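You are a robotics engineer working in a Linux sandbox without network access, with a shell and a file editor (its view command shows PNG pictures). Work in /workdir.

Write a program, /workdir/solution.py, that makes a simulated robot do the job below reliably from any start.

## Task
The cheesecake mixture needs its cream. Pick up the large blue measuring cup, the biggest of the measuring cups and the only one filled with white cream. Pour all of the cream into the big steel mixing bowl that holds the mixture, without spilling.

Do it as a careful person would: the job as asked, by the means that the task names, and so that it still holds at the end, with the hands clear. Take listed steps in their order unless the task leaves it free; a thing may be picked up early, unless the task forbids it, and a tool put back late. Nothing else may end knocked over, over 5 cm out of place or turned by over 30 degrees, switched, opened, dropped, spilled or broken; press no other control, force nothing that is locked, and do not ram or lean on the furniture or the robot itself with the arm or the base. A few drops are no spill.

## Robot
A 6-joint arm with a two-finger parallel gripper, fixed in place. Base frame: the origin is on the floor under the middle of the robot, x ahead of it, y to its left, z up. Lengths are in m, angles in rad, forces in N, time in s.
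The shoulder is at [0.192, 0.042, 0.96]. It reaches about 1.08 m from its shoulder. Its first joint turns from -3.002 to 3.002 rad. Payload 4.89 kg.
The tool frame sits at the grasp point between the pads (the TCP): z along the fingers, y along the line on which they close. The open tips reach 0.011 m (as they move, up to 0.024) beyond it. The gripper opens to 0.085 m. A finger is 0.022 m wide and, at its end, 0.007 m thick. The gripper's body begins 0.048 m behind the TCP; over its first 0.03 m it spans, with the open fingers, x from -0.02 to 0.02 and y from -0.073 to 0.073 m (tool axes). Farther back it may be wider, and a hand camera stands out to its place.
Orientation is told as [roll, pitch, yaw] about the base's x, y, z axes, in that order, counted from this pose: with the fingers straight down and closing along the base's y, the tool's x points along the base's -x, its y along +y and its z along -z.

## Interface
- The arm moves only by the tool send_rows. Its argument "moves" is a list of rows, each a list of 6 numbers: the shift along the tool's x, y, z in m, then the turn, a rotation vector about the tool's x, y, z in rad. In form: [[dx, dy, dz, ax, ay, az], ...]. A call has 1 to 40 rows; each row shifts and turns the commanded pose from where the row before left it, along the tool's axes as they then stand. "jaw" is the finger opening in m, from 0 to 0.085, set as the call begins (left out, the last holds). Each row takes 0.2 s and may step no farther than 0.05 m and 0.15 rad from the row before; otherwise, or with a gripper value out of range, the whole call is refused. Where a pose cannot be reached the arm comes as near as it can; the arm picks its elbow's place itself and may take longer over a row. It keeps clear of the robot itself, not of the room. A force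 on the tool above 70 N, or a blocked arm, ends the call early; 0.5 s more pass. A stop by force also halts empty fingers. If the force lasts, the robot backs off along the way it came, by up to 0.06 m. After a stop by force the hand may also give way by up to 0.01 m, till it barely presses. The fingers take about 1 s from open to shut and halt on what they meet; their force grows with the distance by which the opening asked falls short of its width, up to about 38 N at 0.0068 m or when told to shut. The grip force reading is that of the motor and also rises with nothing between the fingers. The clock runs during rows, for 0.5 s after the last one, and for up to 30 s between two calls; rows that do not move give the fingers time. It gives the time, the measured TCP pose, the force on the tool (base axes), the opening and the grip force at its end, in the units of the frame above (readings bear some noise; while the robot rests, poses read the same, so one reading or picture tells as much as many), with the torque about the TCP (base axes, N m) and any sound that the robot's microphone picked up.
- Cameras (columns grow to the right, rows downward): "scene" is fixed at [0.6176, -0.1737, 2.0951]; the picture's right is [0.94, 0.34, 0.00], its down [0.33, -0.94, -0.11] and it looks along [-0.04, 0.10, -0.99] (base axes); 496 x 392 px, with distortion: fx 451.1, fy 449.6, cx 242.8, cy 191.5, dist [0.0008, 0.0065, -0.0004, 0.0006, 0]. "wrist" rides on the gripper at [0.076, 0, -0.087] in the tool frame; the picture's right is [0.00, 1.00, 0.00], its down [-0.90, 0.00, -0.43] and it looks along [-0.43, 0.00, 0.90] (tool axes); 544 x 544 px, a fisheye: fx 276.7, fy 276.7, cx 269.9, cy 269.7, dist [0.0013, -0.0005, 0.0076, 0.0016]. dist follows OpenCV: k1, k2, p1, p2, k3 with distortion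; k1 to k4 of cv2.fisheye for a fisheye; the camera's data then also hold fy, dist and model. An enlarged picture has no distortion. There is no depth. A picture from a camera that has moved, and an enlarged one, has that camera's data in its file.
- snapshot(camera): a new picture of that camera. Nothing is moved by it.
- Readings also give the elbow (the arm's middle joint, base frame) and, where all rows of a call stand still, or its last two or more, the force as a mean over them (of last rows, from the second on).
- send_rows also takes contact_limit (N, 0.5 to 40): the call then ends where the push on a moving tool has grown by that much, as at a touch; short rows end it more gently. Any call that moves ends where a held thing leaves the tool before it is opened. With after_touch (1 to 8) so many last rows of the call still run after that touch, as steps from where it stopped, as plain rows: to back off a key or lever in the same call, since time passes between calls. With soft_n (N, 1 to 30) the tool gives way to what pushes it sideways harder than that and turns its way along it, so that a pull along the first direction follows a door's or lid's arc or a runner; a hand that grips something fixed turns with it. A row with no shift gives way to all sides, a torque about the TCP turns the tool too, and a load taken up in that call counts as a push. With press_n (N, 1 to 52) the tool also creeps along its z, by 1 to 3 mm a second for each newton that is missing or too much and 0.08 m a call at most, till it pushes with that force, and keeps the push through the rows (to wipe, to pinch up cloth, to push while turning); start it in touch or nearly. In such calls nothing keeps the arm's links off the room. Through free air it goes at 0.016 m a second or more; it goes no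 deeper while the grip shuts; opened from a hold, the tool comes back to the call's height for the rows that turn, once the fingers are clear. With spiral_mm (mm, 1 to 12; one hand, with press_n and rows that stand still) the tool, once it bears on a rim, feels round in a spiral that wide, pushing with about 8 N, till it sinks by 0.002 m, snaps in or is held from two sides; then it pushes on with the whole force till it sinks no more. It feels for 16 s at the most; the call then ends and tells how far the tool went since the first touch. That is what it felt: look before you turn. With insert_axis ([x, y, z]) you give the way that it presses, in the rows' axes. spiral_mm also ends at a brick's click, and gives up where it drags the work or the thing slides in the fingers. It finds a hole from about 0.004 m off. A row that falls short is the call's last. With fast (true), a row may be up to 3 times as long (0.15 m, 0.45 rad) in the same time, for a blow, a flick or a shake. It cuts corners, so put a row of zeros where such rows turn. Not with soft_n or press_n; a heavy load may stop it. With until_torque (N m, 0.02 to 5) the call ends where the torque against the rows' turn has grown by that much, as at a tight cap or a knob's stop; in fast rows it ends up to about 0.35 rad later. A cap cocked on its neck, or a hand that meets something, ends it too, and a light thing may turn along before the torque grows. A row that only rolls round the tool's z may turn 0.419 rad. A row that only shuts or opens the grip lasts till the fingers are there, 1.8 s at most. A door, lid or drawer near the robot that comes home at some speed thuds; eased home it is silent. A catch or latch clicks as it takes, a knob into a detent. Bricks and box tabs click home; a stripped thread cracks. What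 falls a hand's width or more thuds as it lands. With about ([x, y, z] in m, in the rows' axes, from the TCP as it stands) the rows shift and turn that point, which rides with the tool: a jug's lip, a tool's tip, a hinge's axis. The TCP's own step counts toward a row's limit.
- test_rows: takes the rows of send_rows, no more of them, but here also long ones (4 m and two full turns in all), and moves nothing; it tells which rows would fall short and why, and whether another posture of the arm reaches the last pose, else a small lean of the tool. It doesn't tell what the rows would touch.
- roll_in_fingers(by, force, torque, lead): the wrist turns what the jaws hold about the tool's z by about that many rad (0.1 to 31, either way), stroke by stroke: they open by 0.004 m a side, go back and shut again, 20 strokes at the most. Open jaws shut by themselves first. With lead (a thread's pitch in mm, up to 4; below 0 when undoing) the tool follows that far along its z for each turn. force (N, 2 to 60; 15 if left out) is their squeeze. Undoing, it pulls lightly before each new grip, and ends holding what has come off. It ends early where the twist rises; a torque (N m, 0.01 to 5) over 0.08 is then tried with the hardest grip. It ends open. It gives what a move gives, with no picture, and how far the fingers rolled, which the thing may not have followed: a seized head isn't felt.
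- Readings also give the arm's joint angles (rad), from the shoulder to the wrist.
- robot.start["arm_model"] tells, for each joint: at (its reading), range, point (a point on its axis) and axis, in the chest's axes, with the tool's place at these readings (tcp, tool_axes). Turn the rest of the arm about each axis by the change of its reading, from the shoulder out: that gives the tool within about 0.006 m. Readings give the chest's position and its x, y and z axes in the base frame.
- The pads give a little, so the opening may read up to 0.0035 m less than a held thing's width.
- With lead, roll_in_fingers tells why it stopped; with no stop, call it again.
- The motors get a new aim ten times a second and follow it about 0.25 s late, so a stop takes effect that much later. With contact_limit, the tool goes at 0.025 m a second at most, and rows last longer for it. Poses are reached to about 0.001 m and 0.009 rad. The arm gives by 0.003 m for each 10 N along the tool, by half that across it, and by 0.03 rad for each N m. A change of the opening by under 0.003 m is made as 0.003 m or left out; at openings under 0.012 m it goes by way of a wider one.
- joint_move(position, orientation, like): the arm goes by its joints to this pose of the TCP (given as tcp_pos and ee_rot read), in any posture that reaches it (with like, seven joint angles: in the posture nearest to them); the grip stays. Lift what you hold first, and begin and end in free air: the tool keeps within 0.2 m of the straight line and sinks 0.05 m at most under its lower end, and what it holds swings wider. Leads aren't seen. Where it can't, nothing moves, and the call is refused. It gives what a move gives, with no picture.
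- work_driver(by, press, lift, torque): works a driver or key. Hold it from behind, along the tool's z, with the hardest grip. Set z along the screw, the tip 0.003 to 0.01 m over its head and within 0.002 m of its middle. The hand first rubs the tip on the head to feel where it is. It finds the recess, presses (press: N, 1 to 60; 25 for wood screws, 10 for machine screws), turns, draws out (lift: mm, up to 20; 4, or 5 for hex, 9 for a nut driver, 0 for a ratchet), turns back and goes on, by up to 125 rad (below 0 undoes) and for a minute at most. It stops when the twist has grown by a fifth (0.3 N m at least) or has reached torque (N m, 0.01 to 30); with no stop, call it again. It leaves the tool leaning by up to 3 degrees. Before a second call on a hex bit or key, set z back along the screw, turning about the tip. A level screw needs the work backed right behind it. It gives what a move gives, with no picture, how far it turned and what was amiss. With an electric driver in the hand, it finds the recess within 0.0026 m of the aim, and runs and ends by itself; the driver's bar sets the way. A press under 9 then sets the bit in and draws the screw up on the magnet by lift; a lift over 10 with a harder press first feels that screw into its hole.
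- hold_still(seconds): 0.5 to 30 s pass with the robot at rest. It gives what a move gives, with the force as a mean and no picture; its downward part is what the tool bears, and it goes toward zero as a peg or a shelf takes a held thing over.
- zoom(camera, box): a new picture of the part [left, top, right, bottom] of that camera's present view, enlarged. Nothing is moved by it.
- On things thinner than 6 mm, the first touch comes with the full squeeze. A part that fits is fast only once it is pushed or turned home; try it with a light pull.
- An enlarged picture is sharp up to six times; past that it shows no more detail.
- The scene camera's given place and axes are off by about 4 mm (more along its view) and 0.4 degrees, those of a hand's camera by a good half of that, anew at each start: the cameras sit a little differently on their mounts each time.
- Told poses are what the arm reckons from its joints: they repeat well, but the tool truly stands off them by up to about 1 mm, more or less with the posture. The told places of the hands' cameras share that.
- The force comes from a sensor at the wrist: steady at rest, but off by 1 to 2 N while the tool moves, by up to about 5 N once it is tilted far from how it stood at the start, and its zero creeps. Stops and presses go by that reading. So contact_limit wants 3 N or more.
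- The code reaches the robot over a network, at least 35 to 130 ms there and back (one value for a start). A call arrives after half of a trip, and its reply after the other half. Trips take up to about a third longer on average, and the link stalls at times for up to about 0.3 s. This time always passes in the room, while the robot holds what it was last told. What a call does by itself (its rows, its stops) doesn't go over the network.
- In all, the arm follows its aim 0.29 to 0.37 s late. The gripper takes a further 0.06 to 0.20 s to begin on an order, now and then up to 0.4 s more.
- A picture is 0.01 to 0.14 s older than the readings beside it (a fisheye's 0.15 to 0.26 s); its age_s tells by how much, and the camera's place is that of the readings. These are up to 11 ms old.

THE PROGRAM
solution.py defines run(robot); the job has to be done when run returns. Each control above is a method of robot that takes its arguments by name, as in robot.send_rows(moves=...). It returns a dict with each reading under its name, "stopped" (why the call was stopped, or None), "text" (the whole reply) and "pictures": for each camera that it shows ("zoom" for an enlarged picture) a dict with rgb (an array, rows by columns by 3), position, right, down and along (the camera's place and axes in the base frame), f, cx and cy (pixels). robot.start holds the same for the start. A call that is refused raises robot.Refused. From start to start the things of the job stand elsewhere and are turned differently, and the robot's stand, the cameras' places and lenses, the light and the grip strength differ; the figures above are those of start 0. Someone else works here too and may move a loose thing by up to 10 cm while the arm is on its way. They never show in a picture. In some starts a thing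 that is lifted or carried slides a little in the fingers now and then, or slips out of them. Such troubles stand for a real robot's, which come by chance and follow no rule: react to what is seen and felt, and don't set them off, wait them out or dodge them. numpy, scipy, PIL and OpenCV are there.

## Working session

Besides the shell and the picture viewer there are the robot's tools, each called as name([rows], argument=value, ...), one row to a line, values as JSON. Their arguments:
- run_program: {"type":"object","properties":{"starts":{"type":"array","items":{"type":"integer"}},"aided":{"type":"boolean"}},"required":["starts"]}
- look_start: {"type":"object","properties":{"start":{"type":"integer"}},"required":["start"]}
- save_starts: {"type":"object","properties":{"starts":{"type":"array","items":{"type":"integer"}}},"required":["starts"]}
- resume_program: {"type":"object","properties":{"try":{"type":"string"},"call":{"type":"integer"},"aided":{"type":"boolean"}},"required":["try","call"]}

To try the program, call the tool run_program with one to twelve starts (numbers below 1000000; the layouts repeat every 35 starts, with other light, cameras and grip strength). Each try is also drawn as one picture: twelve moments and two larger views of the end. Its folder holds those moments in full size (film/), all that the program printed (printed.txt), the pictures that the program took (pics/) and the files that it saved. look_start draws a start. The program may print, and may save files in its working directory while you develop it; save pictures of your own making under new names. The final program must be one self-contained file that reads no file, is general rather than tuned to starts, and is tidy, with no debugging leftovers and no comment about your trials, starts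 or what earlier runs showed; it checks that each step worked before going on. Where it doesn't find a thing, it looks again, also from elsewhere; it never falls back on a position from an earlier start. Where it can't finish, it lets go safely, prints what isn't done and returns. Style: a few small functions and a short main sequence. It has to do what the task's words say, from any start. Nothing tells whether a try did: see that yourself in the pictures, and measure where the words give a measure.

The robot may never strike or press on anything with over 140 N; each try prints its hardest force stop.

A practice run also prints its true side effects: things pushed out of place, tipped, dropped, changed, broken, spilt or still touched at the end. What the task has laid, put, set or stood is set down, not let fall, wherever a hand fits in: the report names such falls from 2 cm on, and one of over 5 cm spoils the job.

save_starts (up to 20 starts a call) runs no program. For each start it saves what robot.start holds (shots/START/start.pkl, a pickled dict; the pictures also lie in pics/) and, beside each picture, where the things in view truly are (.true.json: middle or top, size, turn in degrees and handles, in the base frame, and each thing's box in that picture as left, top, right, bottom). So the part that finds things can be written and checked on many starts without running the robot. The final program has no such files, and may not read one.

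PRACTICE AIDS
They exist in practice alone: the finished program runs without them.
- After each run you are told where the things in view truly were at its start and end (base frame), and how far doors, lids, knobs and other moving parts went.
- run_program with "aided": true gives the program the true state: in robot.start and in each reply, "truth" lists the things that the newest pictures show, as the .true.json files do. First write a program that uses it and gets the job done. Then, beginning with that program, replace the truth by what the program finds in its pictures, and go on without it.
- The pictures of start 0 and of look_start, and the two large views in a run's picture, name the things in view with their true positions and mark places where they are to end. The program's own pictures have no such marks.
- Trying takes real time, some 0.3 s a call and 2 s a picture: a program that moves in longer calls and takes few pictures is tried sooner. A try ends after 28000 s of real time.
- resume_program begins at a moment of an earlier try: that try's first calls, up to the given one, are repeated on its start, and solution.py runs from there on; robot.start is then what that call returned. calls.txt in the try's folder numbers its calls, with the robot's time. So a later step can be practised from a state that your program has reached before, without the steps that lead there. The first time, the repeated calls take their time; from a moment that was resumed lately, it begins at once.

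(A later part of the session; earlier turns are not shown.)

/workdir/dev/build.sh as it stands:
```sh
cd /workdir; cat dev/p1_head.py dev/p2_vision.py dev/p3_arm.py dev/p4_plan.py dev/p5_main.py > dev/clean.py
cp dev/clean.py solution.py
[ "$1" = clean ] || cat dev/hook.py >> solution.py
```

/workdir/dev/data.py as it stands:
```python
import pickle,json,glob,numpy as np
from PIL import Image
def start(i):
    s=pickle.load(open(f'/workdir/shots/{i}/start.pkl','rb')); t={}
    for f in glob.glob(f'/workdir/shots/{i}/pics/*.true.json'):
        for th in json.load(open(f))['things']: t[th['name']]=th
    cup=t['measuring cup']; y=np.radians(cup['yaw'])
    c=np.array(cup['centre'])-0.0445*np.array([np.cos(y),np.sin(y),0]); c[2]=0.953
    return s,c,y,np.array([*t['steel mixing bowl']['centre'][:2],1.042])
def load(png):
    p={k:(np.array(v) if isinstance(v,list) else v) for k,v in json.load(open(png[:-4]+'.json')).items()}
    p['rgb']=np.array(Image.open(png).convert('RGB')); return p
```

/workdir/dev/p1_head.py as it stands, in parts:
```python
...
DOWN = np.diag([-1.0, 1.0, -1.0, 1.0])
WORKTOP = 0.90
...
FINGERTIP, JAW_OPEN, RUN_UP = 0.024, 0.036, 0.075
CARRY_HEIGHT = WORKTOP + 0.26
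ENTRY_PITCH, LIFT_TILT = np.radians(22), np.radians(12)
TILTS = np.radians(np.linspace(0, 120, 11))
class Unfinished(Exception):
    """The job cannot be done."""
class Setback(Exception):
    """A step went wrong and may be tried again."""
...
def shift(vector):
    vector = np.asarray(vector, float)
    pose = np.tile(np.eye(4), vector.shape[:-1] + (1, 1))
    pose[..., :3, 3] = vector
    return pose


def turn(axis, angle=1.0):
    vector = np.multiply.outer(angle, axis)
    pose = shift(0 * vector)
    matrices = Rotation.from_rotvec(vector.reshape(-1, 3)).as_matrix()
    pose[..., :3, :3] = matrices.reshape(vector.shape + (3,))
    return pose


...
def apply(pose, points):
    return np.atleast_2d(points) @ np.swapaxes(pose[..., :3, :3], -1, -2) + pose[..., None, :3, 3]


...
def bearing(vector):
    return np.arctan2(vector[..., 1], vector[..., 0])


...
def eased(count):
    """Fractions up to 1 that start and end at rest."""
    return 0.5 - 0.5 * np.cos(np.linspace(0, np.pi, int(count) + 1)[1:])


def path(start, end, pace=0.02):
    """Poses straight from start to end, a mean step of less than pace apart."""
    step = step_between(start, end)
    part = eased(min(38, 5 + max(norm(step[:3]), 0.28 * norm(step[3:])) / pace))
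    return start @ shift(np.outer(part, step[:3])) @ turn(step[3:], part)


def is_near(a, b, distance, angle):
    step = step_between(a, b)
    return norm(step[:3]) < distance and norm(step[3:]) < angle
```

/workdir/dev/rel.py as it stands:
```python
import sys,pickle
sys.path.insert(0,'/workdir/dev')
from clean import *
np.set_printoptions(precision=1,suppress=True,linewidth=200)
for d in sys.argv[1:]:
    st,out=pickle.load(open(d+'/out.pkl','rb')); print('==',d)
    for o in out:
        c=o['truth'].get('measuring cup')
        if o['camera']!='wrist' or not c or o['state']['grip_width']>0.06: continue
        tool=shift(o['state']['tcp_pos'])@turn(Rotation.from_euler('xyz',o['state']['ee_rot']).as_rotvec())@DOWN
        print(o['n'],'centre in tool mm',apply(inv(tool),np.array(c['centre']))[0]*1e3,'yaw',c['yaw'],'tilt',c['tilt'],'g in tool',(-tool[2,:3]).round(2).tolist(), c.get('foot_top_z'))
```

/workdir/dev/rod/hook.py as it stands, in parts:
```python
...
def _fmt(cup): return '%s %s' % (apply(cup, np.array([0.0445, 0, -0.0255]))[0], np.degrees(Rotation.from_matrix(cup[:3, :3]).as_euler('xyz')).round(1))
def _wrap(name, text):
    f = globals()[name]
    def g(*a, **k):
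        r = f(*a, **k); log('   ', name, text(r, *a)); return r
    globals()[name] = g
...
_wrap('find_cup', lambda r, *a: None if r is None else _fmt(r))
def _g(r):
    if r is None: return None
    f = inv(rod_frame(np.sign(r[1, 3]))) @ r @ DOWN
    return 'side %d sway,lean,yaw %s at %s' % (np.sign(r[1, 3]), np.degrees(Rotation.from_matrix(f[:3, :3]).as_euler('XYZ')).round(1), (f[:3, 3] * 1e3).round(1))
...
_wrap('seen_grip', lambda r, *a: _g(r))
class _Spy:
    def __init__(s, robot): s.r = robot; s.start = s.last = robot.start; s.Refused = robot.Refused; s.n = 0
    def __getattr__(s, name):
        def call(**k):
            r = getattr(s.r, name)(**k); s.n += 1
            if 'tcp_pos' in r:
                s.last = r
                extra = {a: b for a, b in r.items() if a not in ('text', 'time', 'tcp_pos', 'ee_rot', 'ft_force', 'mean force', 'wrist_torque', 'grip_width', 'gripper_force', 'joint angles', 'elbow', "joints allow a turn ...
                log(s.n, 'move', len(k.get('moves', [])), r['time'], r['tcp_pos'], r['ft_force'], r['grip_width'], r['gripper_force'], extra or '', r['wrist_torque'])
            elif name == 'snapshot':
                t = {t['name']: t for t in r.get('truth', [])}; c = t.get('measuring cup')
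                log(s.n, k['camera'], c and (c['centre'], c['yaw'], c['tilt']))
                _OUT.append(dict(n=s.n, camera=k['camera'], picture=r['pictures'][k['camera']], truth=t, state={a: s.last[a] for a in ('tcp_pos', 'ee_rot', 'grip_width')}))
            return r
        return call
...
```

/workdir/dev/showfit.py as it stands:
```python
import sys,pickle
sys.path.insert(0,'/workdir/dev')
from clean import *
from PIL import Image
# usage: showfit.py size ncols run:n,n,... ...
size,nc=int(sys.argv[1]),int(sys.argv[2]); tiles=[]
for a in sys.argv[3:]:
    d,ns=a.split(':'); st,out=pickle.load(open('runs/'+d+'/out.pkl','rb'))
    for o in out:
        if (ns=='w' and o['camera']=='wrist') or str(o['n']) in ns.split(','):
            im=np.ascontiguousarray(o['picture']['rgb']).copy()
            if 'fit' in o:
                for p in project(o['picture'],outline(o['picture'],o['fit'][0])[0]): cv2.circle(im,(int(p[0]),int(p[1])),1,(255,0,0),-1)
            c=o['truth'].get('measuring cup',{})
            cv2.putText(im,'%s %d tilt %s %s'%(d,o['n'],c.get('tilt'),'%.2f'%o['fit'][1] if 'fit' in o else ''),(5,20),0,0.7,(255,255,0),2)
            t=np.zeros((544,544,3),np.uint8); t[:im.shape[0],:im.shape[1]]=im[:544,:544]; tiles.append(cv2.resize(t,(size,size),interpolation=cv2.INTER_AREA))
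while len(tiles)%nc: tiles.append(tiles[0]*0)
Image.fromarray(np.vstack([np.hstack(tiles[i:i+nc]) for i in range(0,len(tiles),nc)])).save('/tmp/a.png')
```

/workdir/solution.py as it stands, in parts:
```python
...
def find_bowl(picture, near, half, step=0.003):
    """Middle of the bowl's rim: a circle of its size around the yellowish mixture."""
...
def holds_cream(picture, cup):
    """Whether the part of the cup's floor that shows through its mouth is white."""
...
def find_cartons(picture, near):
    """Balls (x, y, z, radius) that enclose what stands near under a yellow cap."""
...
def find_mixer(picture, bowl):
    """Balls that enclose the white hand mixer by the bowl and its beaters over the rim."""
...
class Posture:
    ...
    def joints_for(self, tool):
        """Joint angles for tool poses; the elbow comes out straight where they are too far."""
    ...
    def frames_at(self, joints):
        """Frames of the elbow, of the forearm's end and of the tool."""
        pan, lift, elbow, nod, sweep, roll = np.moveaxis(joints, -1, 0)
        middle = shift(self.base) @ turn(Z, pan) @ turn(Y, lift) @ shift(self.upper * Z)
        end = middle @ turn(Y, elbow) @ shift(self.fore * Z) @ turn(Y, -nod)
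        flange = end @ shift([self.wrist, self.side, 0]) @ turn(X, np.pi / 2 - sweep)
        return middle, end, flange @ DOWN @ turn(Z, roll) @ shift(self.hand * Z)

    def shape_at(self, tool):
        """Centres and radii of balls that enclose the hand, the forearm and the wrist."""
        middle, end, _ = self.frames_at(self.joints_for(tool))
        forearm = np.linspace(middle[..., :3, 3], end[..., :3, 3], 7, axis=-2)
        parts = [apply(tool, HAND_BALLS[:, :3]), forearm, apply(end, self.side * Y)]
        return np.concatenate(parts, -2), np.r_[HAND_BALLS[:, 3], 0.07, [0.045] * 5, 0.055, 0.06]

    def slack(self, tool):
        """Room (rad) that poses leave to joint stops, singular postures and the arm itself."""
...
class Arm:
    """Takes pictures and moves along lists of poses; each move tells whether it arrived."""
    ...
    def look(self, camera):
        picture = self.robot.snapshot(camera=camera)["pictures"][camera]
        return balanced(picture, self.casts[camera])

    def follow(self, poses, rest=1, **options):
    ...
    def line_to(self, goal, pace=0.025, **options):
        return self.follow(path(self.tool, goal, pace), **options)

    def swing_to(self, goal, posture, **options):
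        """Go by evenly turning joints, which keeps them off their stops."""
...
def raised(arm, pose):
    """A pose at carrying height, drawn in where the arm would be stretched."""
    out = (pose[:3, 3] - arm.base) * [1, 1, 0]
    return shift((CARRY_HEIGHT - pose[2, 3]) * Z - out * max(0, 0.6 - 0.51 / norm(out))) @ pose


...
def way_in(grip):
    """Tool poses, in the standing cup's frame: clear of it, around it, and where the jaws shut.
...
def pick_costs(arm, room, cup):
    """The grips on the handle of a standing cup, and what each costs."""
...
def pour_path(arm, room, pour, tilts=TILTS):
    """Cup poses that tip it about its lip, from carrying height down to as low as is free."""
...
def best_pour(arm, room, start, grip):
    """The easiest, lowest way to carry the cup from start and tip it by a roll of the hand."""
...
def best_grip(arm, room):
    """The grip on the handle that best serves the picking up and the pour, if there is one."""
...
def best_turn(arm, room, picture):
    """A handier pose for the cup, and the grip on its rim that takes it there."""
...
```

```bash
cd /workdir && cat > dev/p5_main.py <<'EOF'

# ---------------------------------------------------------------- the steps

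def look_at(arm, place, posture, distance=0.16):
    """A wrist picture of a place, from as steeply above it as the arm reaches."""
    for tilt in np.radians(np.arange(0, 85, 5)):
        tool = (shift(place) @ turn(Z, bearing(place - arm.base)) @ turn(Y, -tilt) @ DOWN
                @ turn(Z, np.arccos(posture.sign)) @ shift([-0.02, 0, -distance]))
        tool[2, 3] = max(tool[2, 3], LOOK_HEIGHT)
        if posture.slack(tool) > 0.2:
            break
    if not arm.swing_to(tool, posture, jaw=0.085):
        raise Unfinished("the arm was stopped on its way to look")
    return arm.look("wrist")


def search(arm, find, name):
    """Find a thing with the scene camera, else with the wrist camera along the worktop."""
    ahead = np.r_[arm.base[:2] + [0.7, 0], WORKTOP]
    for side in (None, 0.0, -0.3, 0.3):
        picture = arm.look("scene") if side is None else look_at(arm, ahead + side * Y, arm.hanging, 0.3)
        found = find(picture, ahead, 0.8)
        if found is not None:
            return found, picture
    raise Unfinished(f"the {name} was not found")


def survey(arm):
    bowl, picture = search(arm, find_bowl, "mixing bowl")
    mixer = find_mixer(picture, bowl)
    cup, picture = search(arm, find_cup, "measuring cup")
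    return SimpleNamespace(bowl=bowl, mixer=mixer, cup=cup, touched=[], poured=False,
                           cartons=find_cartons(picture, cup[:3, 3]))


def inspect_cup(arm, room):
    """Measure the standing cup from close by; gives the picture that shows it."""
    for _ in range(5):
        handy = room.poured or pick_costs(arm, room, room.cup)[1].min() < 2.5
        picture = look_at(arm, apply(room.cup, 0.02 * X)[0], arm.level if handy else arm.hanging)
        rough = find_cup(picture, room.cup[:3, 3], 0.25)
        if rough is None:
            room.cup, _ = search(arm, find_cup, "measuring cup")
            continue
        cup, agreement = fit_cup(picture, rough)
        if agreement > 0.4 and is_near(cup, room.cup, 0.04, np.pi):
            room.cup, room.cartons = cup, find_cartons(picture, cup[:3, 3]) or room.cartons
            return picture
        room.cup = rough
    raise Unfinished("the measuring cup could not be made out from close by")


def take_hold(arm, room, grip, posture):
    """Shut the fingers on the cup, provided that it still stands where it was seen."""
    room.grip = grip
    clear, entry, shut = room.cup @ way_in(grip)
    if not (arm.swing_to(raised(arm, room.cup) @ grip, posture, jaw=JAW_OPEN) and arm.line_to(clear)):
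        raise Setback("the arm was stopped on its way to the cup")
    fit_cup(arm.look("wrist"), room.cup)
    if not arm.line_to(entry, contact_limit=4):
        raise Setback("the fingers met something")
    arm.line_to(shut, pace=0.006)
    arm.follow([], jaw=0.0)
    if not arm.holding:
        raise Setback("the fingers missed the cup")


def move_cup(arm, room, cups, **options):
    arrived = arm.follow(cups @ room.grip, **options)
    arm.look("wrist")
    if not (arrived and arm.holding):
        raise Setback("the arm was stopped" if arm.holding else "the cup left the fingers")


def carry_to(arm, room, cup):
    move_cup(arm, room, path(arm.tool @ inv(room.grip), cup, 0.015), rest=2)


def let_go(arm, room):
    clear, entry, shut = room.cup @ way_in(room.grip)
    arm.follow([], jaw=JAW_OPEN)
    if is_near(arm.tool, shut, 0.03, 0.4):
        arm.line_to(entry, pace=0.006)
        arm.line_to(clear)
    arm.line_to(raised(arm, arm.tool))


def set_down(arm, room):
    arm.line_to(shift(-0.004 * Z) @ room.cup @ way_in(room.grip)[2], contact_limit=3)
    let_go(arm, room)


def turn_cup(arm, room, picture):
    """Turn the cup by its rim, just off the worktop, so that its handle can be taken."""
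    place, grip = best_turn(arm, room, picture)
    take_hold(arm, room, grip, arm.hanging)
    for cup in (room.cup, place):
        carry_to(arm, room, shift(0.006 * Z) @ cup)
    room.cup = place
    set_down(arm, room)


def pour_cream(arm, room):
    for _ in range(3):
        pour = best_pour(arm, room, arm.tool @ inv(room.grip), room.grip)
        if np.isinf(pour.cost):
            raise Setback("there is no safe way to pour with this grip")
        carry_to(arm, room, pour_path(arm, room, pour)[0])
        bowl = find_bowl(arm.look("scene"), room.bowl, 0.35)
        if bowl is None or norm(bowl - room.bowl) < 0.012:
            break
        room.bowl = bowl
    cups = pour_path(arm, room, pour, eased(70) * TILTS[-1])
    move_cup(arm, room, cups, rest=10)
    arm.follow([], rest=15)
    room.poured = True
    move_cup(arm, room, cups[::-2])


def put_back(arm, room):
    carry_to(arm, room, raised(arm, room.cup))
    carry_to(arm, room, shift(0.05 * Z) @ room.cup)
    set_down(arm, room)


def run(robot):
    arm = Arm(robot)
    room = survey(arm)
    for _ in range(6):
        try:
            picture = inspect_cup(arm, room)
            holds_cream(picture, room.cup)
            if room.poured:
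                break
            grip = best_grip(arm, room)
            if grip is None:
                turn_cup(arm, room, picture)
                continue
            take_hold(arm, room, grip, arm.level)
            carry_to(arm, room, shift(0.05 * Z) @ room.cup)
            carry_to(arm, room, raised(arm, room.cup))
            pour_cream(arm, room)
            put_back(arm, room)
        except Setback as trouble:
            print(trouble)
            put_back(arm, room) if arm.holding else let_go(arm, room)
        except Unfinished as trouble:
            print(trouble)
            break
    arm.swing_to(arm.home, arm.hanging)
EOF
sed -i 's/^CARRY_HEIGHT = WORKTOP + 0.26/LOOK_HEIGHT, CARRY_HEIGHT = WORKTOP + 0.18, WORKTOP + 0.26/' dev/p1_head.py
python3 - <<'EOF'
p='dev/hook.py'; s=open(p).read()
a=s.index('def _g(r):'); b=s.index('class _Spy')
s=s[:a]+'''_wrap('best_grip', lambda r, *a: None if r is None else 'phi %.0f' % np.degrees(bearing(-r[:3, 2])))
_wrap('best_turn', lambda r, *a: '%s grip at %.0f lean %.0f' % (_fmt(r[0]), np.degrees(bearing(r[1][:3, 3])), np.degrees(np.arccos(-r[1][2, 2]))))
'''+s[b:]
open(p,'w').write(s)
open('dev/aid.py','w').write('''
_fc = fit_cup
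def fit_cup(picture, cup):
    _fc(picture, cup); t = _OUT[-1]['truth']['measuring cup']
    return shift([*t['centre'][:2], 0.953]) @ turn(Z, np.radians(t['yaw'])) @ shift(-0.0445 * X), 1.0
_fd = find_cup
def find_cup(*a):
    r = _fd(*a); t = _OUT[-1]['truth'].get('measuring cup')
    return r if r is not None or not t else shift([*t['centre'][:2], 0.953]) @ turn(Z, np.radians(t['yaw'])) @ shift(-0.0445 * X)
''')
EOF
cat > dev/dry.py <<'EOF'
"""Dry run of /workdir/solution.py against a kinematic mock: python3 dev/dry.py start [start...]"""
import sys,os,time; sys.path.insert(0,'/workdir/dev')
os.environ['OMP_NUM_THREADS']=os.environ['OPENBLAS_NUM_THREADS']='1'
from data import *
from types import SimpleNamespace as NS
from scipy.spatial.transform import Rotation as R
class Mock:
    class Refused(Exception): pass
    def __init__(m,G,s,cup,B,fault=None):
        m.G=G; m.start=s; m.cup=cup; m.held=None; m.w=0.085; m.t=0; m.full=True; m.n=0; m.fault=fault or {}; m.B=B
        m.arm=G['Arm'](m); m.P=m.arm.hanging; m.tool=m.arm.tool; m.worst={}; m.overs=0; m.grasps=0; m.notes=[]
        p=G['balanced'](s['pictures']['scene'],m.arm.casts['scene'])
        m.balls={'bowl':np.c_[G['circle'](0.1425,0,96)+B,np.zeros(96)],'mixer':np.array(G['find_mixer'](p,B)),
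          'carton':np.array([[B[0]+0.207,B[1]-0.554,z,0.04] for z in (0.93,0.96,0.995)])}
    def note(m,k,v):
        if v<m.worst.get(k,(9,))[0]: m.worst[k]=(v,m.n)
    def snapshot(m,camera): m.t+=0.3; return {'pictures':{camera:{**m.start['pictures'][camera],'cam':camera}},'truth':[dict(name='measuring cup',centre=(m.cup@[0.0445,0,-0.025,1])[:3].round(3).tolist(),yaw=round(np.degrees(m.G['bearing'](m.cup[:3,0]))),tilt=0)]}
    def zoom(m,camera,box): r=m.snapshot(camera); r['pictures']={'zoom':r['pictures'][camera]}; return r
    def hold_still(m,seconds): m.t+=seconds; return m.send_rows([[0.]*6])
    def joint_move(m,position,orientation,like):
        m.P=m.arm.hanging if like[5]>0 else m.arm.level; m.tool=m.P.frames_at(np.delete(like,2))[2]; m.overs+=1
        return m.send_rows([[0.]*6])
    def land(m):
        G=m.G; h=m.cup[2,3]-0.953
        if h>0.015: m.notes.append('fall %.3f@%d'%(h,m.n))
        m.held=None; m.cup=G['shift']([*m.cup[:2,3],0.953])@G['turn'](G['Z'],G['bearing'](m.cup[:3,0]))
    def send_rows(m,moves,jaw=None,contact_limit=None):
        G=m.G; stop=None; m.n+=1; assert 1<=len(moves)<=40; f=m.fault.get(m.n)
        if f=='refuse': raise m.Refused('refused')
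        if callable(f): f(m); f=None
        if jaw is not None:
            if m.held is not None and jaw>0.004: m.land()
            m.w=jaw
            if jaw<0.004: m.held=np.linalg.inv(m.tool)@m.cup; m.w=0.0062; m.grasps+=1
        for k,r in enumerate(moves):
            assert type(r) is list and np.linalg.norm(r[:3])<=0.05 and np.linalg.norm(r[3:])<=0.15,r
            m.tool=m.tool@G['shift'](r[:3])@G['turn'](np.array(r[3:])); m.t+=max(0.2,np.linalg.norm(r[:3])/0.025 if contact_limit else 0)
            c,rad=m.P.shape_at(m.tool); m.note('slack',m.P.slack(m.tool)); m.note('low',np.min(c[:,2]-rad)-0.9)
            m.note('hood',np.min(np.linalg.norm(np.maximum([m.B[0]-0.06,m.B[1]-0.29,1.6]-c,0),axis=1)-rad))
            if m.held is not None:
                m.cup=m.tool@m.held; cc,cr=G['cup_shape'](m.cup); c=np.vstack([c,cc]); rad=np.r_[rad,cr]
                if m.full and m.cup[2,2]<0.92 and np.linalg.norm((m.cup[:3,3]-m.B)[:2])>0.11: m.notes.append('SPILL@%d'%m.n)
                if m.cup[2,2]<-0.2: m.full=False
                if contact_limit and cc[:,2].min()<0.898: stop='touch'; break
            elif m.w>0.05: m.note('cup',(np.linalg.norm(c[:,None]-G['cup_shape'](m.cup)[0],axis=2)-rad[:,None]).min())
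            for name,b in m.balls.items(): m.note(name,(np.linalg.norm(c[:,None]-b[:,:3],axis=2)-rad[:,None]-b[:,3]).min())
            if f and k==len(moves)//2:
                if f=='drop' and m.held is None: continue
                stop=f
                if f=='drop': m.land(); m.w=0
                break
        m.t+=0.7
        return dict(time=m.t,tcp_pos=m.tool[:3,3].tolist(),ee_rot=R.from_matrix((m.tool@G['DOWN'])[:3,:3]).as_euler('xyz').tolist(),grip_width=m.w,gripper_force=0,ft_force=[0,0,0],wrist_torque=[0,0,0],stopped=stop,**{'joint angles':np.insert(m.P.joints_for(m.tool),2,0).tolist()})
def dry(i,fault=None,move=(0,0,0),yaw=0):
    import tempfile; os.chdir(tempfile.mkdtemp()); said=[]
    G={'__name__':'x'}; exec(compile(open('/workdir/solution.py').read(),'/workdir/solution.py','exec'),G)
    if 'log' in G: G['log']=lambda *a:None; G['pickle']=NS(dump=lambda *a:None)
    G['print']=lambda *a:said.append(' '.join(map(str,a)))
    s,c,y,B=start(i); c=c+move; m=Mock(G,s,G['shift'](c)@G['turn'](G['Z'],y+yaw),B,fault); t=time.time()
    def stub(name,value):
        f=G.get(name)
        if f: G[name]=lambda *a,**k:(f(*a,**k),value(*a))[1]
    stub('fit_cup',lambda *a:(m.cup.copy(),0.9)); stub('holds_cream',lambda *a:m.full); stub('fit_held',lambda *a:(m.cup.copy(),0.9))
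    stub('shows_cup',lambda p,cup,*a:G['is_near'](cup,m.cup,0.012,0.3))
    G['find_cup']=lambda *a:m.cup.copy()
    G['run'](m)
    lim=dict(slack=0.15,low=0.008,hood=0.05,bowl=0.025,mixer=0.012,carton=0.025,cup=0.03)
    return ' '.join(map(str,(i,'calls',m.n,'t %.0f'%m.t,'grasps',m.grasps,'overs',m.overs,'FULL' if m.full else '','off %.2f'%np.linalg.norm(m.cup[:3,3]-c),'HELD' if m.held is not None else '',*['%s %.3f@%d'%(k,*v) for k,v in m.worst.items() if v[0]<lim[k]],*m.notes[:2],said or '','cpu %.0f'%(time.time()-t))))
if __name__=='__main__':
    from multiprocessing import Pool
    for r in Pool().imap(dry,list(map(int,sys.argv[1:])) or range(35)): print(r)
EOF
nproc; sh dev/build.sh; cat dev/aid.py >> solution.py; python3 dev/dry.py
```

```text
2
0 calls 39 t 159 grasps 2 overs 2  off 0.00  slack 0.129@37  cpu 4
1 calls 26 t 115 grasps 1 overs 2  off 0.00  slack 0.129@24 carton 0.024@8  cpu 2
2 calls 26 t 112 grasps 1 overs 2  off 0.00  slack 0.110@5  cpu 2
3 calls 39 t 159 grasps 2 overs 2  off 0.05  slack 0.129@14  cpu 4
4 calls 39 t 157 grasps 2 overs 2  off 0.10  slack 0.129@37 hood 0.046@1  cpu 6
5 calls 39 t 149 grasps 2 overs 2  off 0.00  slack 0.129@14  cpu 4
6 calls 26 t 118 grasps 1 overs 2  off 0.00  slack 0.129@1  cpu 2
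7 calls 26 t 114 grasps 1 overs 2  off 0.00  slack 0.129@24  cpu 2
8 calls 39 t 156 grasps 2 overs 2  off 0.05  slack 0.129@15 hood 0.037@1  cpu 3
9 calls 26 t 117 grasps 1 overs 2  off 0.00  slack 0.129@24  cpu 2
10 calls 26 t 117 grasps 1 overs 2  off 0.00  slack 0.129@24  cpu 2
11 calls 39 t 155 grasps 2 overs 2  off 0.16  slack 0.129@15  cpu 4
12 calls 39 t 156 grasps 2 overs 2  off 0.16  slack 0.129@15 hood -0.018@1  cpu 5
13 calls 26 t 114 grasps 1 overs 2  off 0.00  slack 0.129@1  cpu 2
14 calls 26 t 116 grasps 1 overs 2  off 0.00  slack 0.129@1  cpu 2
15 calls 26 t 114 grasps 1 overs 2  off 0.00  slack 0.129@24  cpu 2
16 calls 39 t 154 grasps 2 overs 2  off 0.16  slack 0.129@15 carton 0.020@8  cpu 5
17 calls 26 t 117 grasps 1 overs 2  off 0.00  slack 0.129@1  cpu 2
18 calls 39 t 152 grasps 2 overs 2  off 0.00  slack 0.129@37  cpu 4
19 calls 39 t 158 grasps 2 overs 2  off 0.05  slack 0.129@37  cpu 6
20 calls 39 t 155 grasps 2 overs 2  off 0.16  slack 0.129@14 hood 0.023@1  cpu 4
21 calls 26 t 116 grasps 1 overs 2  off 0.00  slack 0.129@2  cpu 2
22 calls 26 t 113 grasps 1 overs 2  off 0.00  slack 0.129@2  cpu 2
23 calls 39 t 156 grasps 2 overs 2  off 0.05  slack 0.129@37  cpu 4
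24 calls 26 t 116 grasps 1 overs 2  off 0.00  slack 0.129@2  cpu 2
25 calls 39 t 157 grasps 2 overs 2  off 0.16  slack 0.129@37 carton 0.025@8  cpu 5
26 calls 26 t 117 grasps 1 overs 2  off 0.00  slack 0.129@1  cpu 2
27 calls 26 t 115 grasps 1 overs 2  off 0.00  slack 0.129@1  cpu 2
28 calls 26 t 113 grasps 1 overs 2  off 0.00  slack 0.129@2  cpu 2
29 calls 39 t 157 grasps 2 overs 2  off 0.16  slack 0.129@15 hood 0.028@1  cpu 4
30 calls 39 t 157 grasps 2 overs 2  off 0.00  slack 0.129@14 carton 0.020@8  cpu 4
31 calls 26 t 117 grasps 1 overs 2  off 0.00  slack 0.060@5  cpu 2
32 calls 26 t 117 grasps 1 overs 2  off 0.00  slack 0.129@24  cpu 2
33 calls 39 t 154 grasps 2 overs 2  off 0.00  slack 0.129@37  cpu 4
34 calls 26 t 117 grasps 1 overs 2  off 0.00  slack 0.129@2  cpu 2
```

```bash
cd /workdir && cat > dev/t4.py <<'EOF'
import sys,time; sys.path.insert(0,'dev')
from data import *
from clean import *
NS=SimpleNamespace
np.set_printoptions(precision=2,suppress=True)
for i in (4,8,12,20,29,0,1):
    s,c,y,B=start(i); arm=Arm(NS(start=s))
    cc,rad=arm.hanging.shape_at(arm.tool)
    print(i,s['tcp_pos'],s['joint angles'],B,np.min(np.linalg.norm(np.maximum([B[0]-0.06,B[1]-0.29,1.6]-cc,0),axis=1)-rad).round(3))
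EOF
python3 dev/t4.py
```

```text
4 [0.3534, 0.1599, 1.2905] [0.087, -0.349, 0.0, 1.463, 1.112, 1.571, 0.089] [0.82 0.2  1.04] 0.352
8 [0.3824, 0.0654, 1.2911] [-0.22, -0.361, 0.0, 1.468, 1.107, 1.571, -0.22] [0.77 0.2  1.04] 0.272
12 [0.4302, 0.0588, 1.3525] [-0.208, -0.182, 0.0, 1.168, 0.986, 1.571, -0.206] [0.72 0.25 1.04] 0.173
20 [0.3879, -0.0035, 1.3465] [-0.431, -0.295, 0.0, 1.264, 0.969, 1.571, -0.431] [0.77 0.15 1.04] 0.265
29 [0.381, 0.0728, 1.3431] [-0.195, -0.298, 0.0, 1.278, 0.979, 1.571, -0.195] [0.82 0.2  1.04] 0.323
0 [0.3174, -0.3691, 1.2915] [-1.265, -0.079, 0.0, 1.257, 1.18, 1.569, -1.264] [0.82 0.15 1.04] 0.439
1 [0.3876, -0.0184, 1.3221] [-0.476, -0.328, 0.0, 1.358, 1.031, 1.571, -0.476] [0.82 0.2  1.04] 0.316
```

run_program(starts=[22,31,3,5], aided=true)

```text
start 22: the program ran to its end; ended at 122 s after 39 calls; force stops 0; side effects: none; picture: runs/016_start22/film.png
truly, at the start (base frame, m): measuring cup middle [0.835, -0.209, 0.928], turned -141.0 degrees; steel mixing bowl middle [0.823, 0.204, 0.973], turned -90.0 degrees
truly, at the end (base frame, m): measuring cup middle [0.84, -0.218, 0.928], turned -138.0 degrees; steel mixing bowl middle [0.823, 0.204, 0.973], turned -90.0 degrees
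truly, parts that move: cooker hood high fan button slides from 0 (shut) to 2 (open) mm: -0 at the start, -0 to -0 on the way, -0 at the end; cooker hood low fan button slides from 0 (shut) to 2 (open) mm: -0 at the start, -0 to -0 on the way, -0 at the end; cooker hood light button slides from 0 (shut) to 2 (open) mm: -0 at the start, -0 to -0 on the way, -0 at the end; hob plus key slides from 0 (shut) to 2 (open) mm: -0 at the start, -0 to -0 on the way, -0 at the end; hob minus key slides from 0 (shut) to 2 (open) mm: -0 at the start, -0 to -0 on the way, -0 at the end; hob power key slides from 0 (shut) to 2 (open) mm: -0 at the start, -0 to -0 on the way, -0 at the end; back right ring key slides from 0 (shut) to 2 (open) mm: -0 at the start, -0 to -0 on the way, -0 at the end; front right ring key slides from 0 (shut) to 2 (open) mm: -0 at the start, -0 to -0 on the way, -0 at the end

start 31: the program ran to its end; ended at 122 s after 39 calls; force stops 0; side effects: none; picture: runs/016_start31/film.png
truly, at the start (base frame, m): measuring cup middle [0.828, -0.27, 0.928], turned 163.0 degrees; steel mixing bowl middle [0.773, 0.104, 0.973], turned -90.0 degrees; cooker hood high fan button middle [0.717, -0.085, 1.63], slid to -0.0 (shut 0.0, open 0.002); cooker hood low fan button middle [0.717, -0.05, 1.63], slid to -0.0 (shut 0.0, open 0.002)
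truly, at the end (base frame, m): measuring cup middle [0.835, -0.28, 0.928], turned 147.0 degrees; steel mixing bowl middle [0.773, 0.104, 0.973], turned -90.0 degrees; cooker hood high fan button middle [0.717, -0.085, 1.63], slid to -0.0 (shut 0.0, open 0.002); cooker hood low fan button middle [0.717, -0.05, 1.63], slid to -0.0 (shut 0.0, open 0.002)
truly, parts that move: cooker hood high fan button slides from 0 (shut) to 2 (open) mm: -0 at the start, -0 to -0 on the way, -0 at the end; cooker hood low fan button slides from 0 (shut) to 2 (open) mm: -0 at the start, -0 to -0 on the way, -0 at the end; cooker hood light button slides from 0 (shut) to 2 (open) mm: -0 at the start, -0 to -0 on the way, -0 at the end; back left ring key slides from 0 (shut) to 2 (open) mm: -0 at the start, -0 to -0 on the way, -0 at the end; front right ring key slides from 0 (shut) to 2 (open) mm: -0 at the start, -0 to -0 on the way, -0 at the end; front left ring key slides from 0 (shut) to 2 (open) mm: -0 at the start, -0 to -0 on the way, -0 at the end; back right ring key slides from 0 (shut) to 2 (open) mm: -0 at the start, -0 to -0 on the way, -0 at the end; hob minus key slides from 0 (shut) to 2 (open) mm: -0 at the start, -0 to -0 on the way, -0 at the end

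start 3: the program ran to its end; ended at 169 s after 56 calls; force stops 0; side effects: none; picture: runs/016_start3/film.png
truly, at the start (base frame, m): measuring cup middle [0.847, -0.295, 0.928], turned 4.0 degrees; steel mixing bowl middle [0.773, 0.154, 0.973], turned -90.0 degrees
truly, at the end (base frame, m): measuring cup middle [0.807, -0.248, 0.928], turned 85.0 degrees; steel mixing bowl middle [0.773, 0.154, 0.973], turned -90.0 degrees
truly, parts that move: hob power key slides from 0 (shut) to 2 (open) mm: -0 at the start, -0 to -0 on the way, -0 at the end; hob plus key slides from 0 (shut) to 2 (open) mm: -0 at the start, -0 to -0 on the way, -0 at the end; hob minus key slides from 0 (shut) to 2 (open) mm: -0 at the start, -0 to -0 on the way, -0 at the end; back right ring key slides from 0 (shut) to 2 (open) mm: -0 at the start, -0 to -0 on the way, -0 at the end; front right ring key slides from 0 (shut) to 2 (open) mm: -0 at the start, -0 to -0 on the way, -0 at the end; back left ring key slides from 0 (shut) to 2 (open) mm: -0 at the start, -0 to -0 on the way, -0 at the end; kitchen scale tare button slides from 0 (shut) to 2 (open) mm: -0 at the start, -0 to -0 on the way, -0 at the end; front left ring key slides from 0 (shut) to 2 (open) mm: -0 at the start, -0 to -0 on the way, -0 at the end

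start 5: the program ran to its end; ended at 160 s after 56 calls; force stops 0; side effects: none; picture: runs/016_start5/film.png
truly, at the start (base frame, m): measuring cup middle [0.882, -0.232, 0.928], turned -66.0 degrees; steel mixing bowl middle [0.823, 0.204, 0.973], turned -90.0 degrees
truly, at the end (base frame, m): measuring cup middle [0.809, -0.246, 0.928], turned -101.0 degrees; steel mixing bowl middle [0.823, 0.204, 0.973], turned -90.0 degrees
truly, parts that move: hob power key slides from 0 (shut) to 2 (open) mm: -0 at the start, -0 to -0 on the way, -0 at the end; hob plus key slides from 0 (shut) to 2 (open) mm: -0 at the start, -0 to -0 on the way, -0 at the end; hob minus key slides from 0 (shut) to 2 (open) mm: -0 at the start, -0 to -0 on the way, -0 at the end; back right ring key slides from 0 (shut) to 2 (open) mm: -0 at the start, -0 to -0 on the way, -0 at the end; front right ring key slides from 0 (shut) to 2 (open) mm: -0 at the start, -0 to -0 on the way, -0 at the end; kitchen scale tare button slides from 0 (shut) to 2 (open) mm: -0 at the start, -0 to -0 on the way, -0 at the end; top baking drawer slides from 0 (shut) to 380 (open) mm: 0 at the start, 0 to 0 on the way, 0 at the end; back left ring key slides from 0 (shut) to 2 (open) mm: -0 at the start, -0 to -0 on the way, -0 at the end
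```

View /workdir/runs/016_start31/film.png

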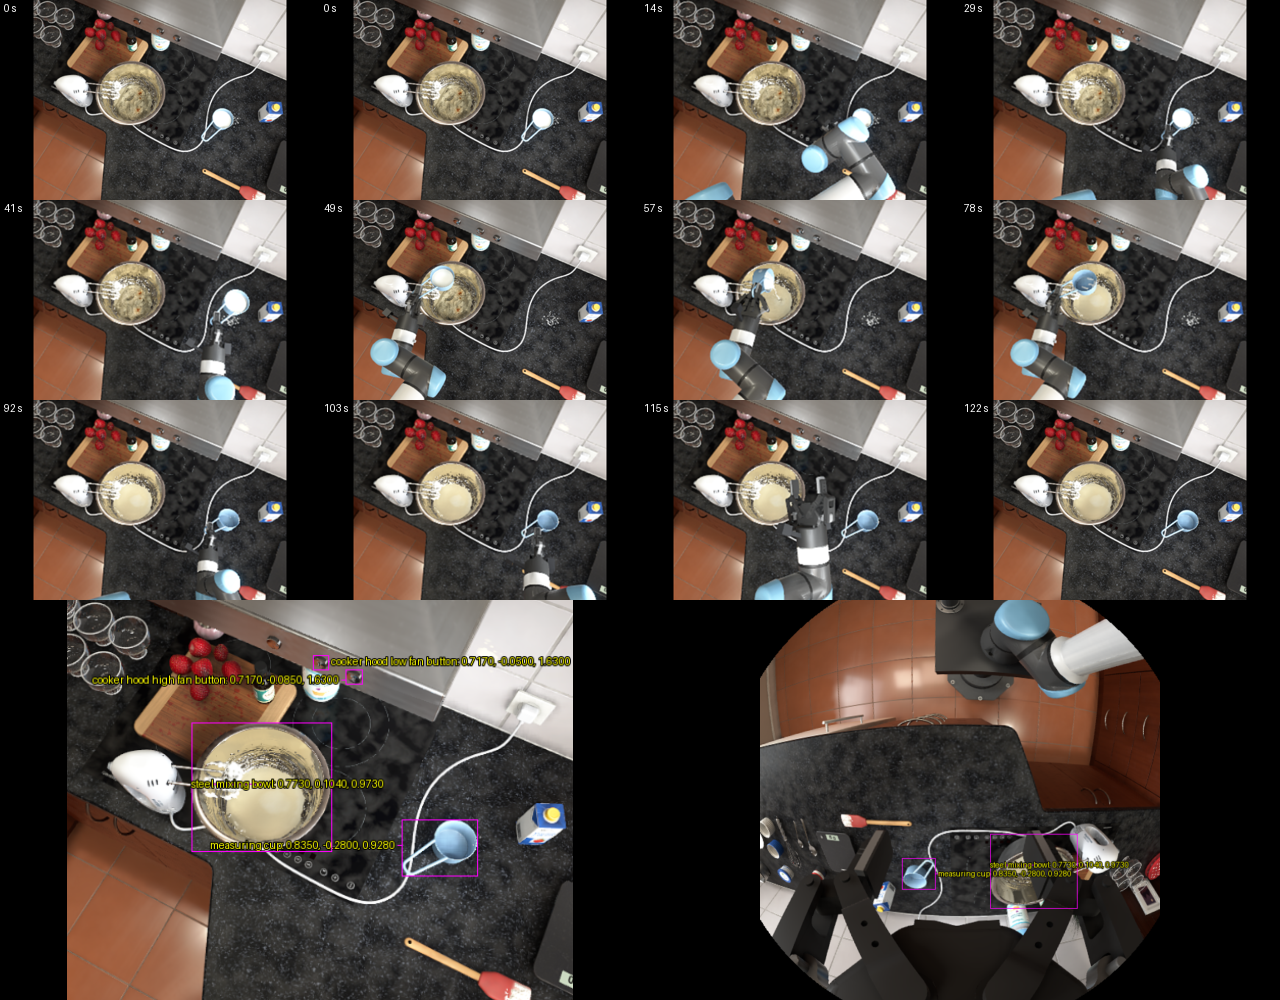

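```bash
cd /workdir && cat runs/016*/printed.txt; python3 dev/rel.py runs/016*
```

```text
== runs/016_start22
9 centre in tool mm [-37.9  14.8 101.6] yaw -141.0 tilt 0 g in tool [0.0, 0.93, 0.37] [0.9, 0.955]
14 centre in tool mm [-33.   23.5  25.1] yaw -136.0 tilt 0 g in tool [-0.0, 1.0, -0.0] [0.95, 1.006]
16 centre in tool mm [-32.8  23.2  24.9] yaw -136.0 tilt 1 g in tool [-0.0, 1.0, -0.0] [1.107, 1.164]
18 centre in tool mm [-30.9  24.8  25.4] yaw -117.0 tilt 3 g in tool [-0.0, 1.0, 0.0] [1.101, 1.165]
22 centre in tool mm [-30.9  23.7  25. ] yaw 97.0 tilt 121 g in tool [-0.82, -0.5, 0.3] [1.04, 1.234]
25 centre in tool mm [-31.7  23.8  25. ] yaw -117.0 tilt 1 g in tool [-0.01, 1.0, -0.0] [1.105, 1.165]
27 centre in tool mm [-31.3  24.2  24.9] yaw -137.0 tilt 1 g in tool [0.0, 1.0, 0.0] [1.104, 1.163]
29 centre in tool mm [-30.6  23.   22.8] yaw -140.0 tilt 0 g in tool [0.0, 1.0, -0.0] [0.95, 1.007]
== runs/016_start3
7 centre in tool mm [-37.6 -30.5 117.6] yaw 4.0 tilt 0 g in tool [0.16, 0.08, 0.98] [0.9, 0.955]
12 centre in tool mm [-39.7 -28.   42.7] yaw 4.0 tilt 0 g in tool [0.15, 0.08, 0.99] [0.905, 0.961]
14 centre in tool mm [-41.8 -27.6  41.2] yaw 84.0 tilt 5 g in tool [0.15, 0.08, 0.98] [0.901, 0.971]
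26 centre in tool mm [-35.4 -20.6  86.4] yaw 88.0 tilt 0 g in tool [-0.0, -0.93, 0.37] [0.9, 0.955]
31 centre in tool mm [-31.7 -23.7   7.3] yaw 83.0 tilt 2 g in tool [-0.0, -1.0, -0.01] [0.948, 1.008]
33 centre in tool mm [-32.4 -23.    7.6] yaw 83.0 tilt 2 g in tool [-0.0, -1.0, -0.0] [1.106, 1.165]
35 centre in tool mm [-31.9 -23.7   7.8] yaw 86.0 tilt 2 g in tool [-0.0, -1.0, 0.0] [1.14, 1.2]
39 centre in tool mm [-33.3 -23.    7.8] yaw -127.0 tilt 120 g in tool [-0.87, 0.5, 0.0] [1.062, 1.257]
42 centre in tool mm [-32.  -22.6   7.2] yaw 86.0 tilt 0 g in tool [-0.01, -1.0, 0.0] [1.144, 1.2]
44 centre in tool mm [-32.8 -23.2   8. ] yaw 85.0 tilt 0 g in tool [0.0, -1.0, -0.01] [1.107, 1.163]
46 centre in tool mm [-32.5 -22.9   7.6] yaw 85.0 tilt 0 g in tool [-0.0, -1.0, 0.0] [0.95, 1.006]
== runs/016_start31
9 centre in tool mm [-36.5  -9.2 116.4] yaw 163.0 tilt 0 g in tool [0.0, -0.93, 0.37] [0.9, 0.955]
14 centre in tool mm [-39.4 -24.7  44.6] yaw 160.0 tilt 3 g in tool [-0.0, -1.0, 0.01] [0.945, 1.007]
16 centre in tool mm [-40.5 -25.5  44.3] yaw 159.0 tilt 4 g in tool [-0.0, -1.0, 0.0] [1.101, 1.166]
18 centre in tool mm [-39.7 -24.2  43.9] yaw 156.0 tilt 3 g in tool [0.0, -1.0, 0.0] [1.105, 1.168]
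22 centre in tool mm [-44.4 -22.5  38.7] yaw -138.0 tilt 119 g in tool [-0.87, 0.5, 0.0] [1.047, 1.24]
25 centre in tool mm [-49.  -22.2  35.1] yaw 146.0 tilt 1 g in tool [-0.01, -1.0, -0.01] [1.111, 1.169]
27 centre in tool mm [-47.6 -23.5  35.4] yaw 148.0 tilt 1 g in tool [0.0, -1.0, 0.0] [1.107, 1.165]
29 centre in tool mm [-47.3 -23.6  35. ] yaw 149.0 tilt 1 g in tool [0.0, -1.0, 0.0] [0.949, 1.007]
== runs/016_start5
7 centre in tool mm [ 16.2 -84.  112.9] yaw -66.0 tilt 0 g in tool [0.16, 0.08, 0.98] [0.9, 0.955]
12 centre in tool mm [ 15.5 -82.5  42.2] yaw -65.0 tilt 2 g in tool [0.16, 0.08, 0.98] [0.898, 0.961]
14 centre in tool mm [ 15.7 -82.6  42.4] yaw -106.0 tilt 3 g in tool [0.15, 0.08, 0.99] [0.898, 0.962]
26 centre in tool mm [-35.3  20.4  86.9] yaw -106.0 tilt 0 g in tool [-0.0, 0.93, 0.37] [0.9, 0.955]
31 centre in tool mm [-31.2  23.7   7.4] yaw -100.0 tilt 2 g in tool [0.0, 1.0, -0.0] [0.948, 1.008]
33 centre in tool mm [-31.6  24.1   8.1] yaw -100.0 tilt 2 g in tool [0.0, 1.0, -0.0] [1.105, 1.165]
35 centre in tool mm [-31.3  23.9   7.3] yaw -80.0 tilt 2 g in tool [0.0, 1.0, 0.0] [1.105, 1.165]
39 centre in tool mm [-32.2  23.8   7.6] yaw 69.0 tilt 120 g in tool [-0.82, -0.49, 0.3] [1.036, 1.232]
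42 centre in tool mm [-32.1  23.9   7. ] yaw -80.0 tilt 2 g in tool [-0.01, 1.0, -0.0] [1.106, 1.165]
44 centre in tool mm [-32.   23.2   7.8] yaw -100.0 tilt 2 g in tool [-0.0, 1.0, -0.0] [1.106, 1.165]
46 centre in tool mm [-31.9  23.6   7. ] yaw -101.0 tilt 1 g in tool [-0.0, 1.0, 0.01] [0.949, 1.007]
```

```bash
cd /workdir && grep -v move runs/016_start22/log.txt | head -14; grep -v move runs/016_start22/log.txt | tail -6; python3 dev/showfit.py 320 4 016_start22:6,9,14,22 016_start31:6,9,14,25 016_start5:7,26,31,53
```

```text
1 scene ([0.835, -0.209, 0.928], -141.0, 0)
    find_bowl [0.83   0.2078 1.042 ]
2 scene ([0.835, -0.209, 0.928], -141.0, 0)
    find_cup [ 0.8429 -0.2057  0.9275] [   0.    0. -141.]
    find_cartons [[1.037, -0.345, 1.0, 0.045]]
6 wrist ([0.835, -0.209, 0.928], -141.0, 0)
    find_cup [ 0.8404 -0.2082  0.9275] [   0.    0. -141.]
    fit_cup [ 0.8383 -0.2074  0.9274] [   0.    -0.  -141.2] share 0.92
    find_cartons [[1.028, -0.346, 1.0, 0.045]]
    holds_cream False
    best_grip phi -55
9 wrist ([0.835, -0.209, 0.928], -141.0, 0)
    fit_cup [ 0.8364 -0.2121  0.9294] [   0.    -0.  -140.9] share 0.67
14 wrist ([0.839, -0.216, 0.978], -136.0, 0)
29 wrist ([0.837, -0.218, 0.979], -140.0, 0)
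36 wrist ([0.84, -0.218, 0.928], -138.0, 0)
    find_cup [ 0.8415 -0.2183  0.9275] [   0.    0. -138.]
    fit_cup [ 0.8429 -0.2165  0.9279] [   0.    -0.  -137.7] share 0.93
    find_cartons [[1.029, -0.348, 1.0, 0.045]]
    holds_cream False
```

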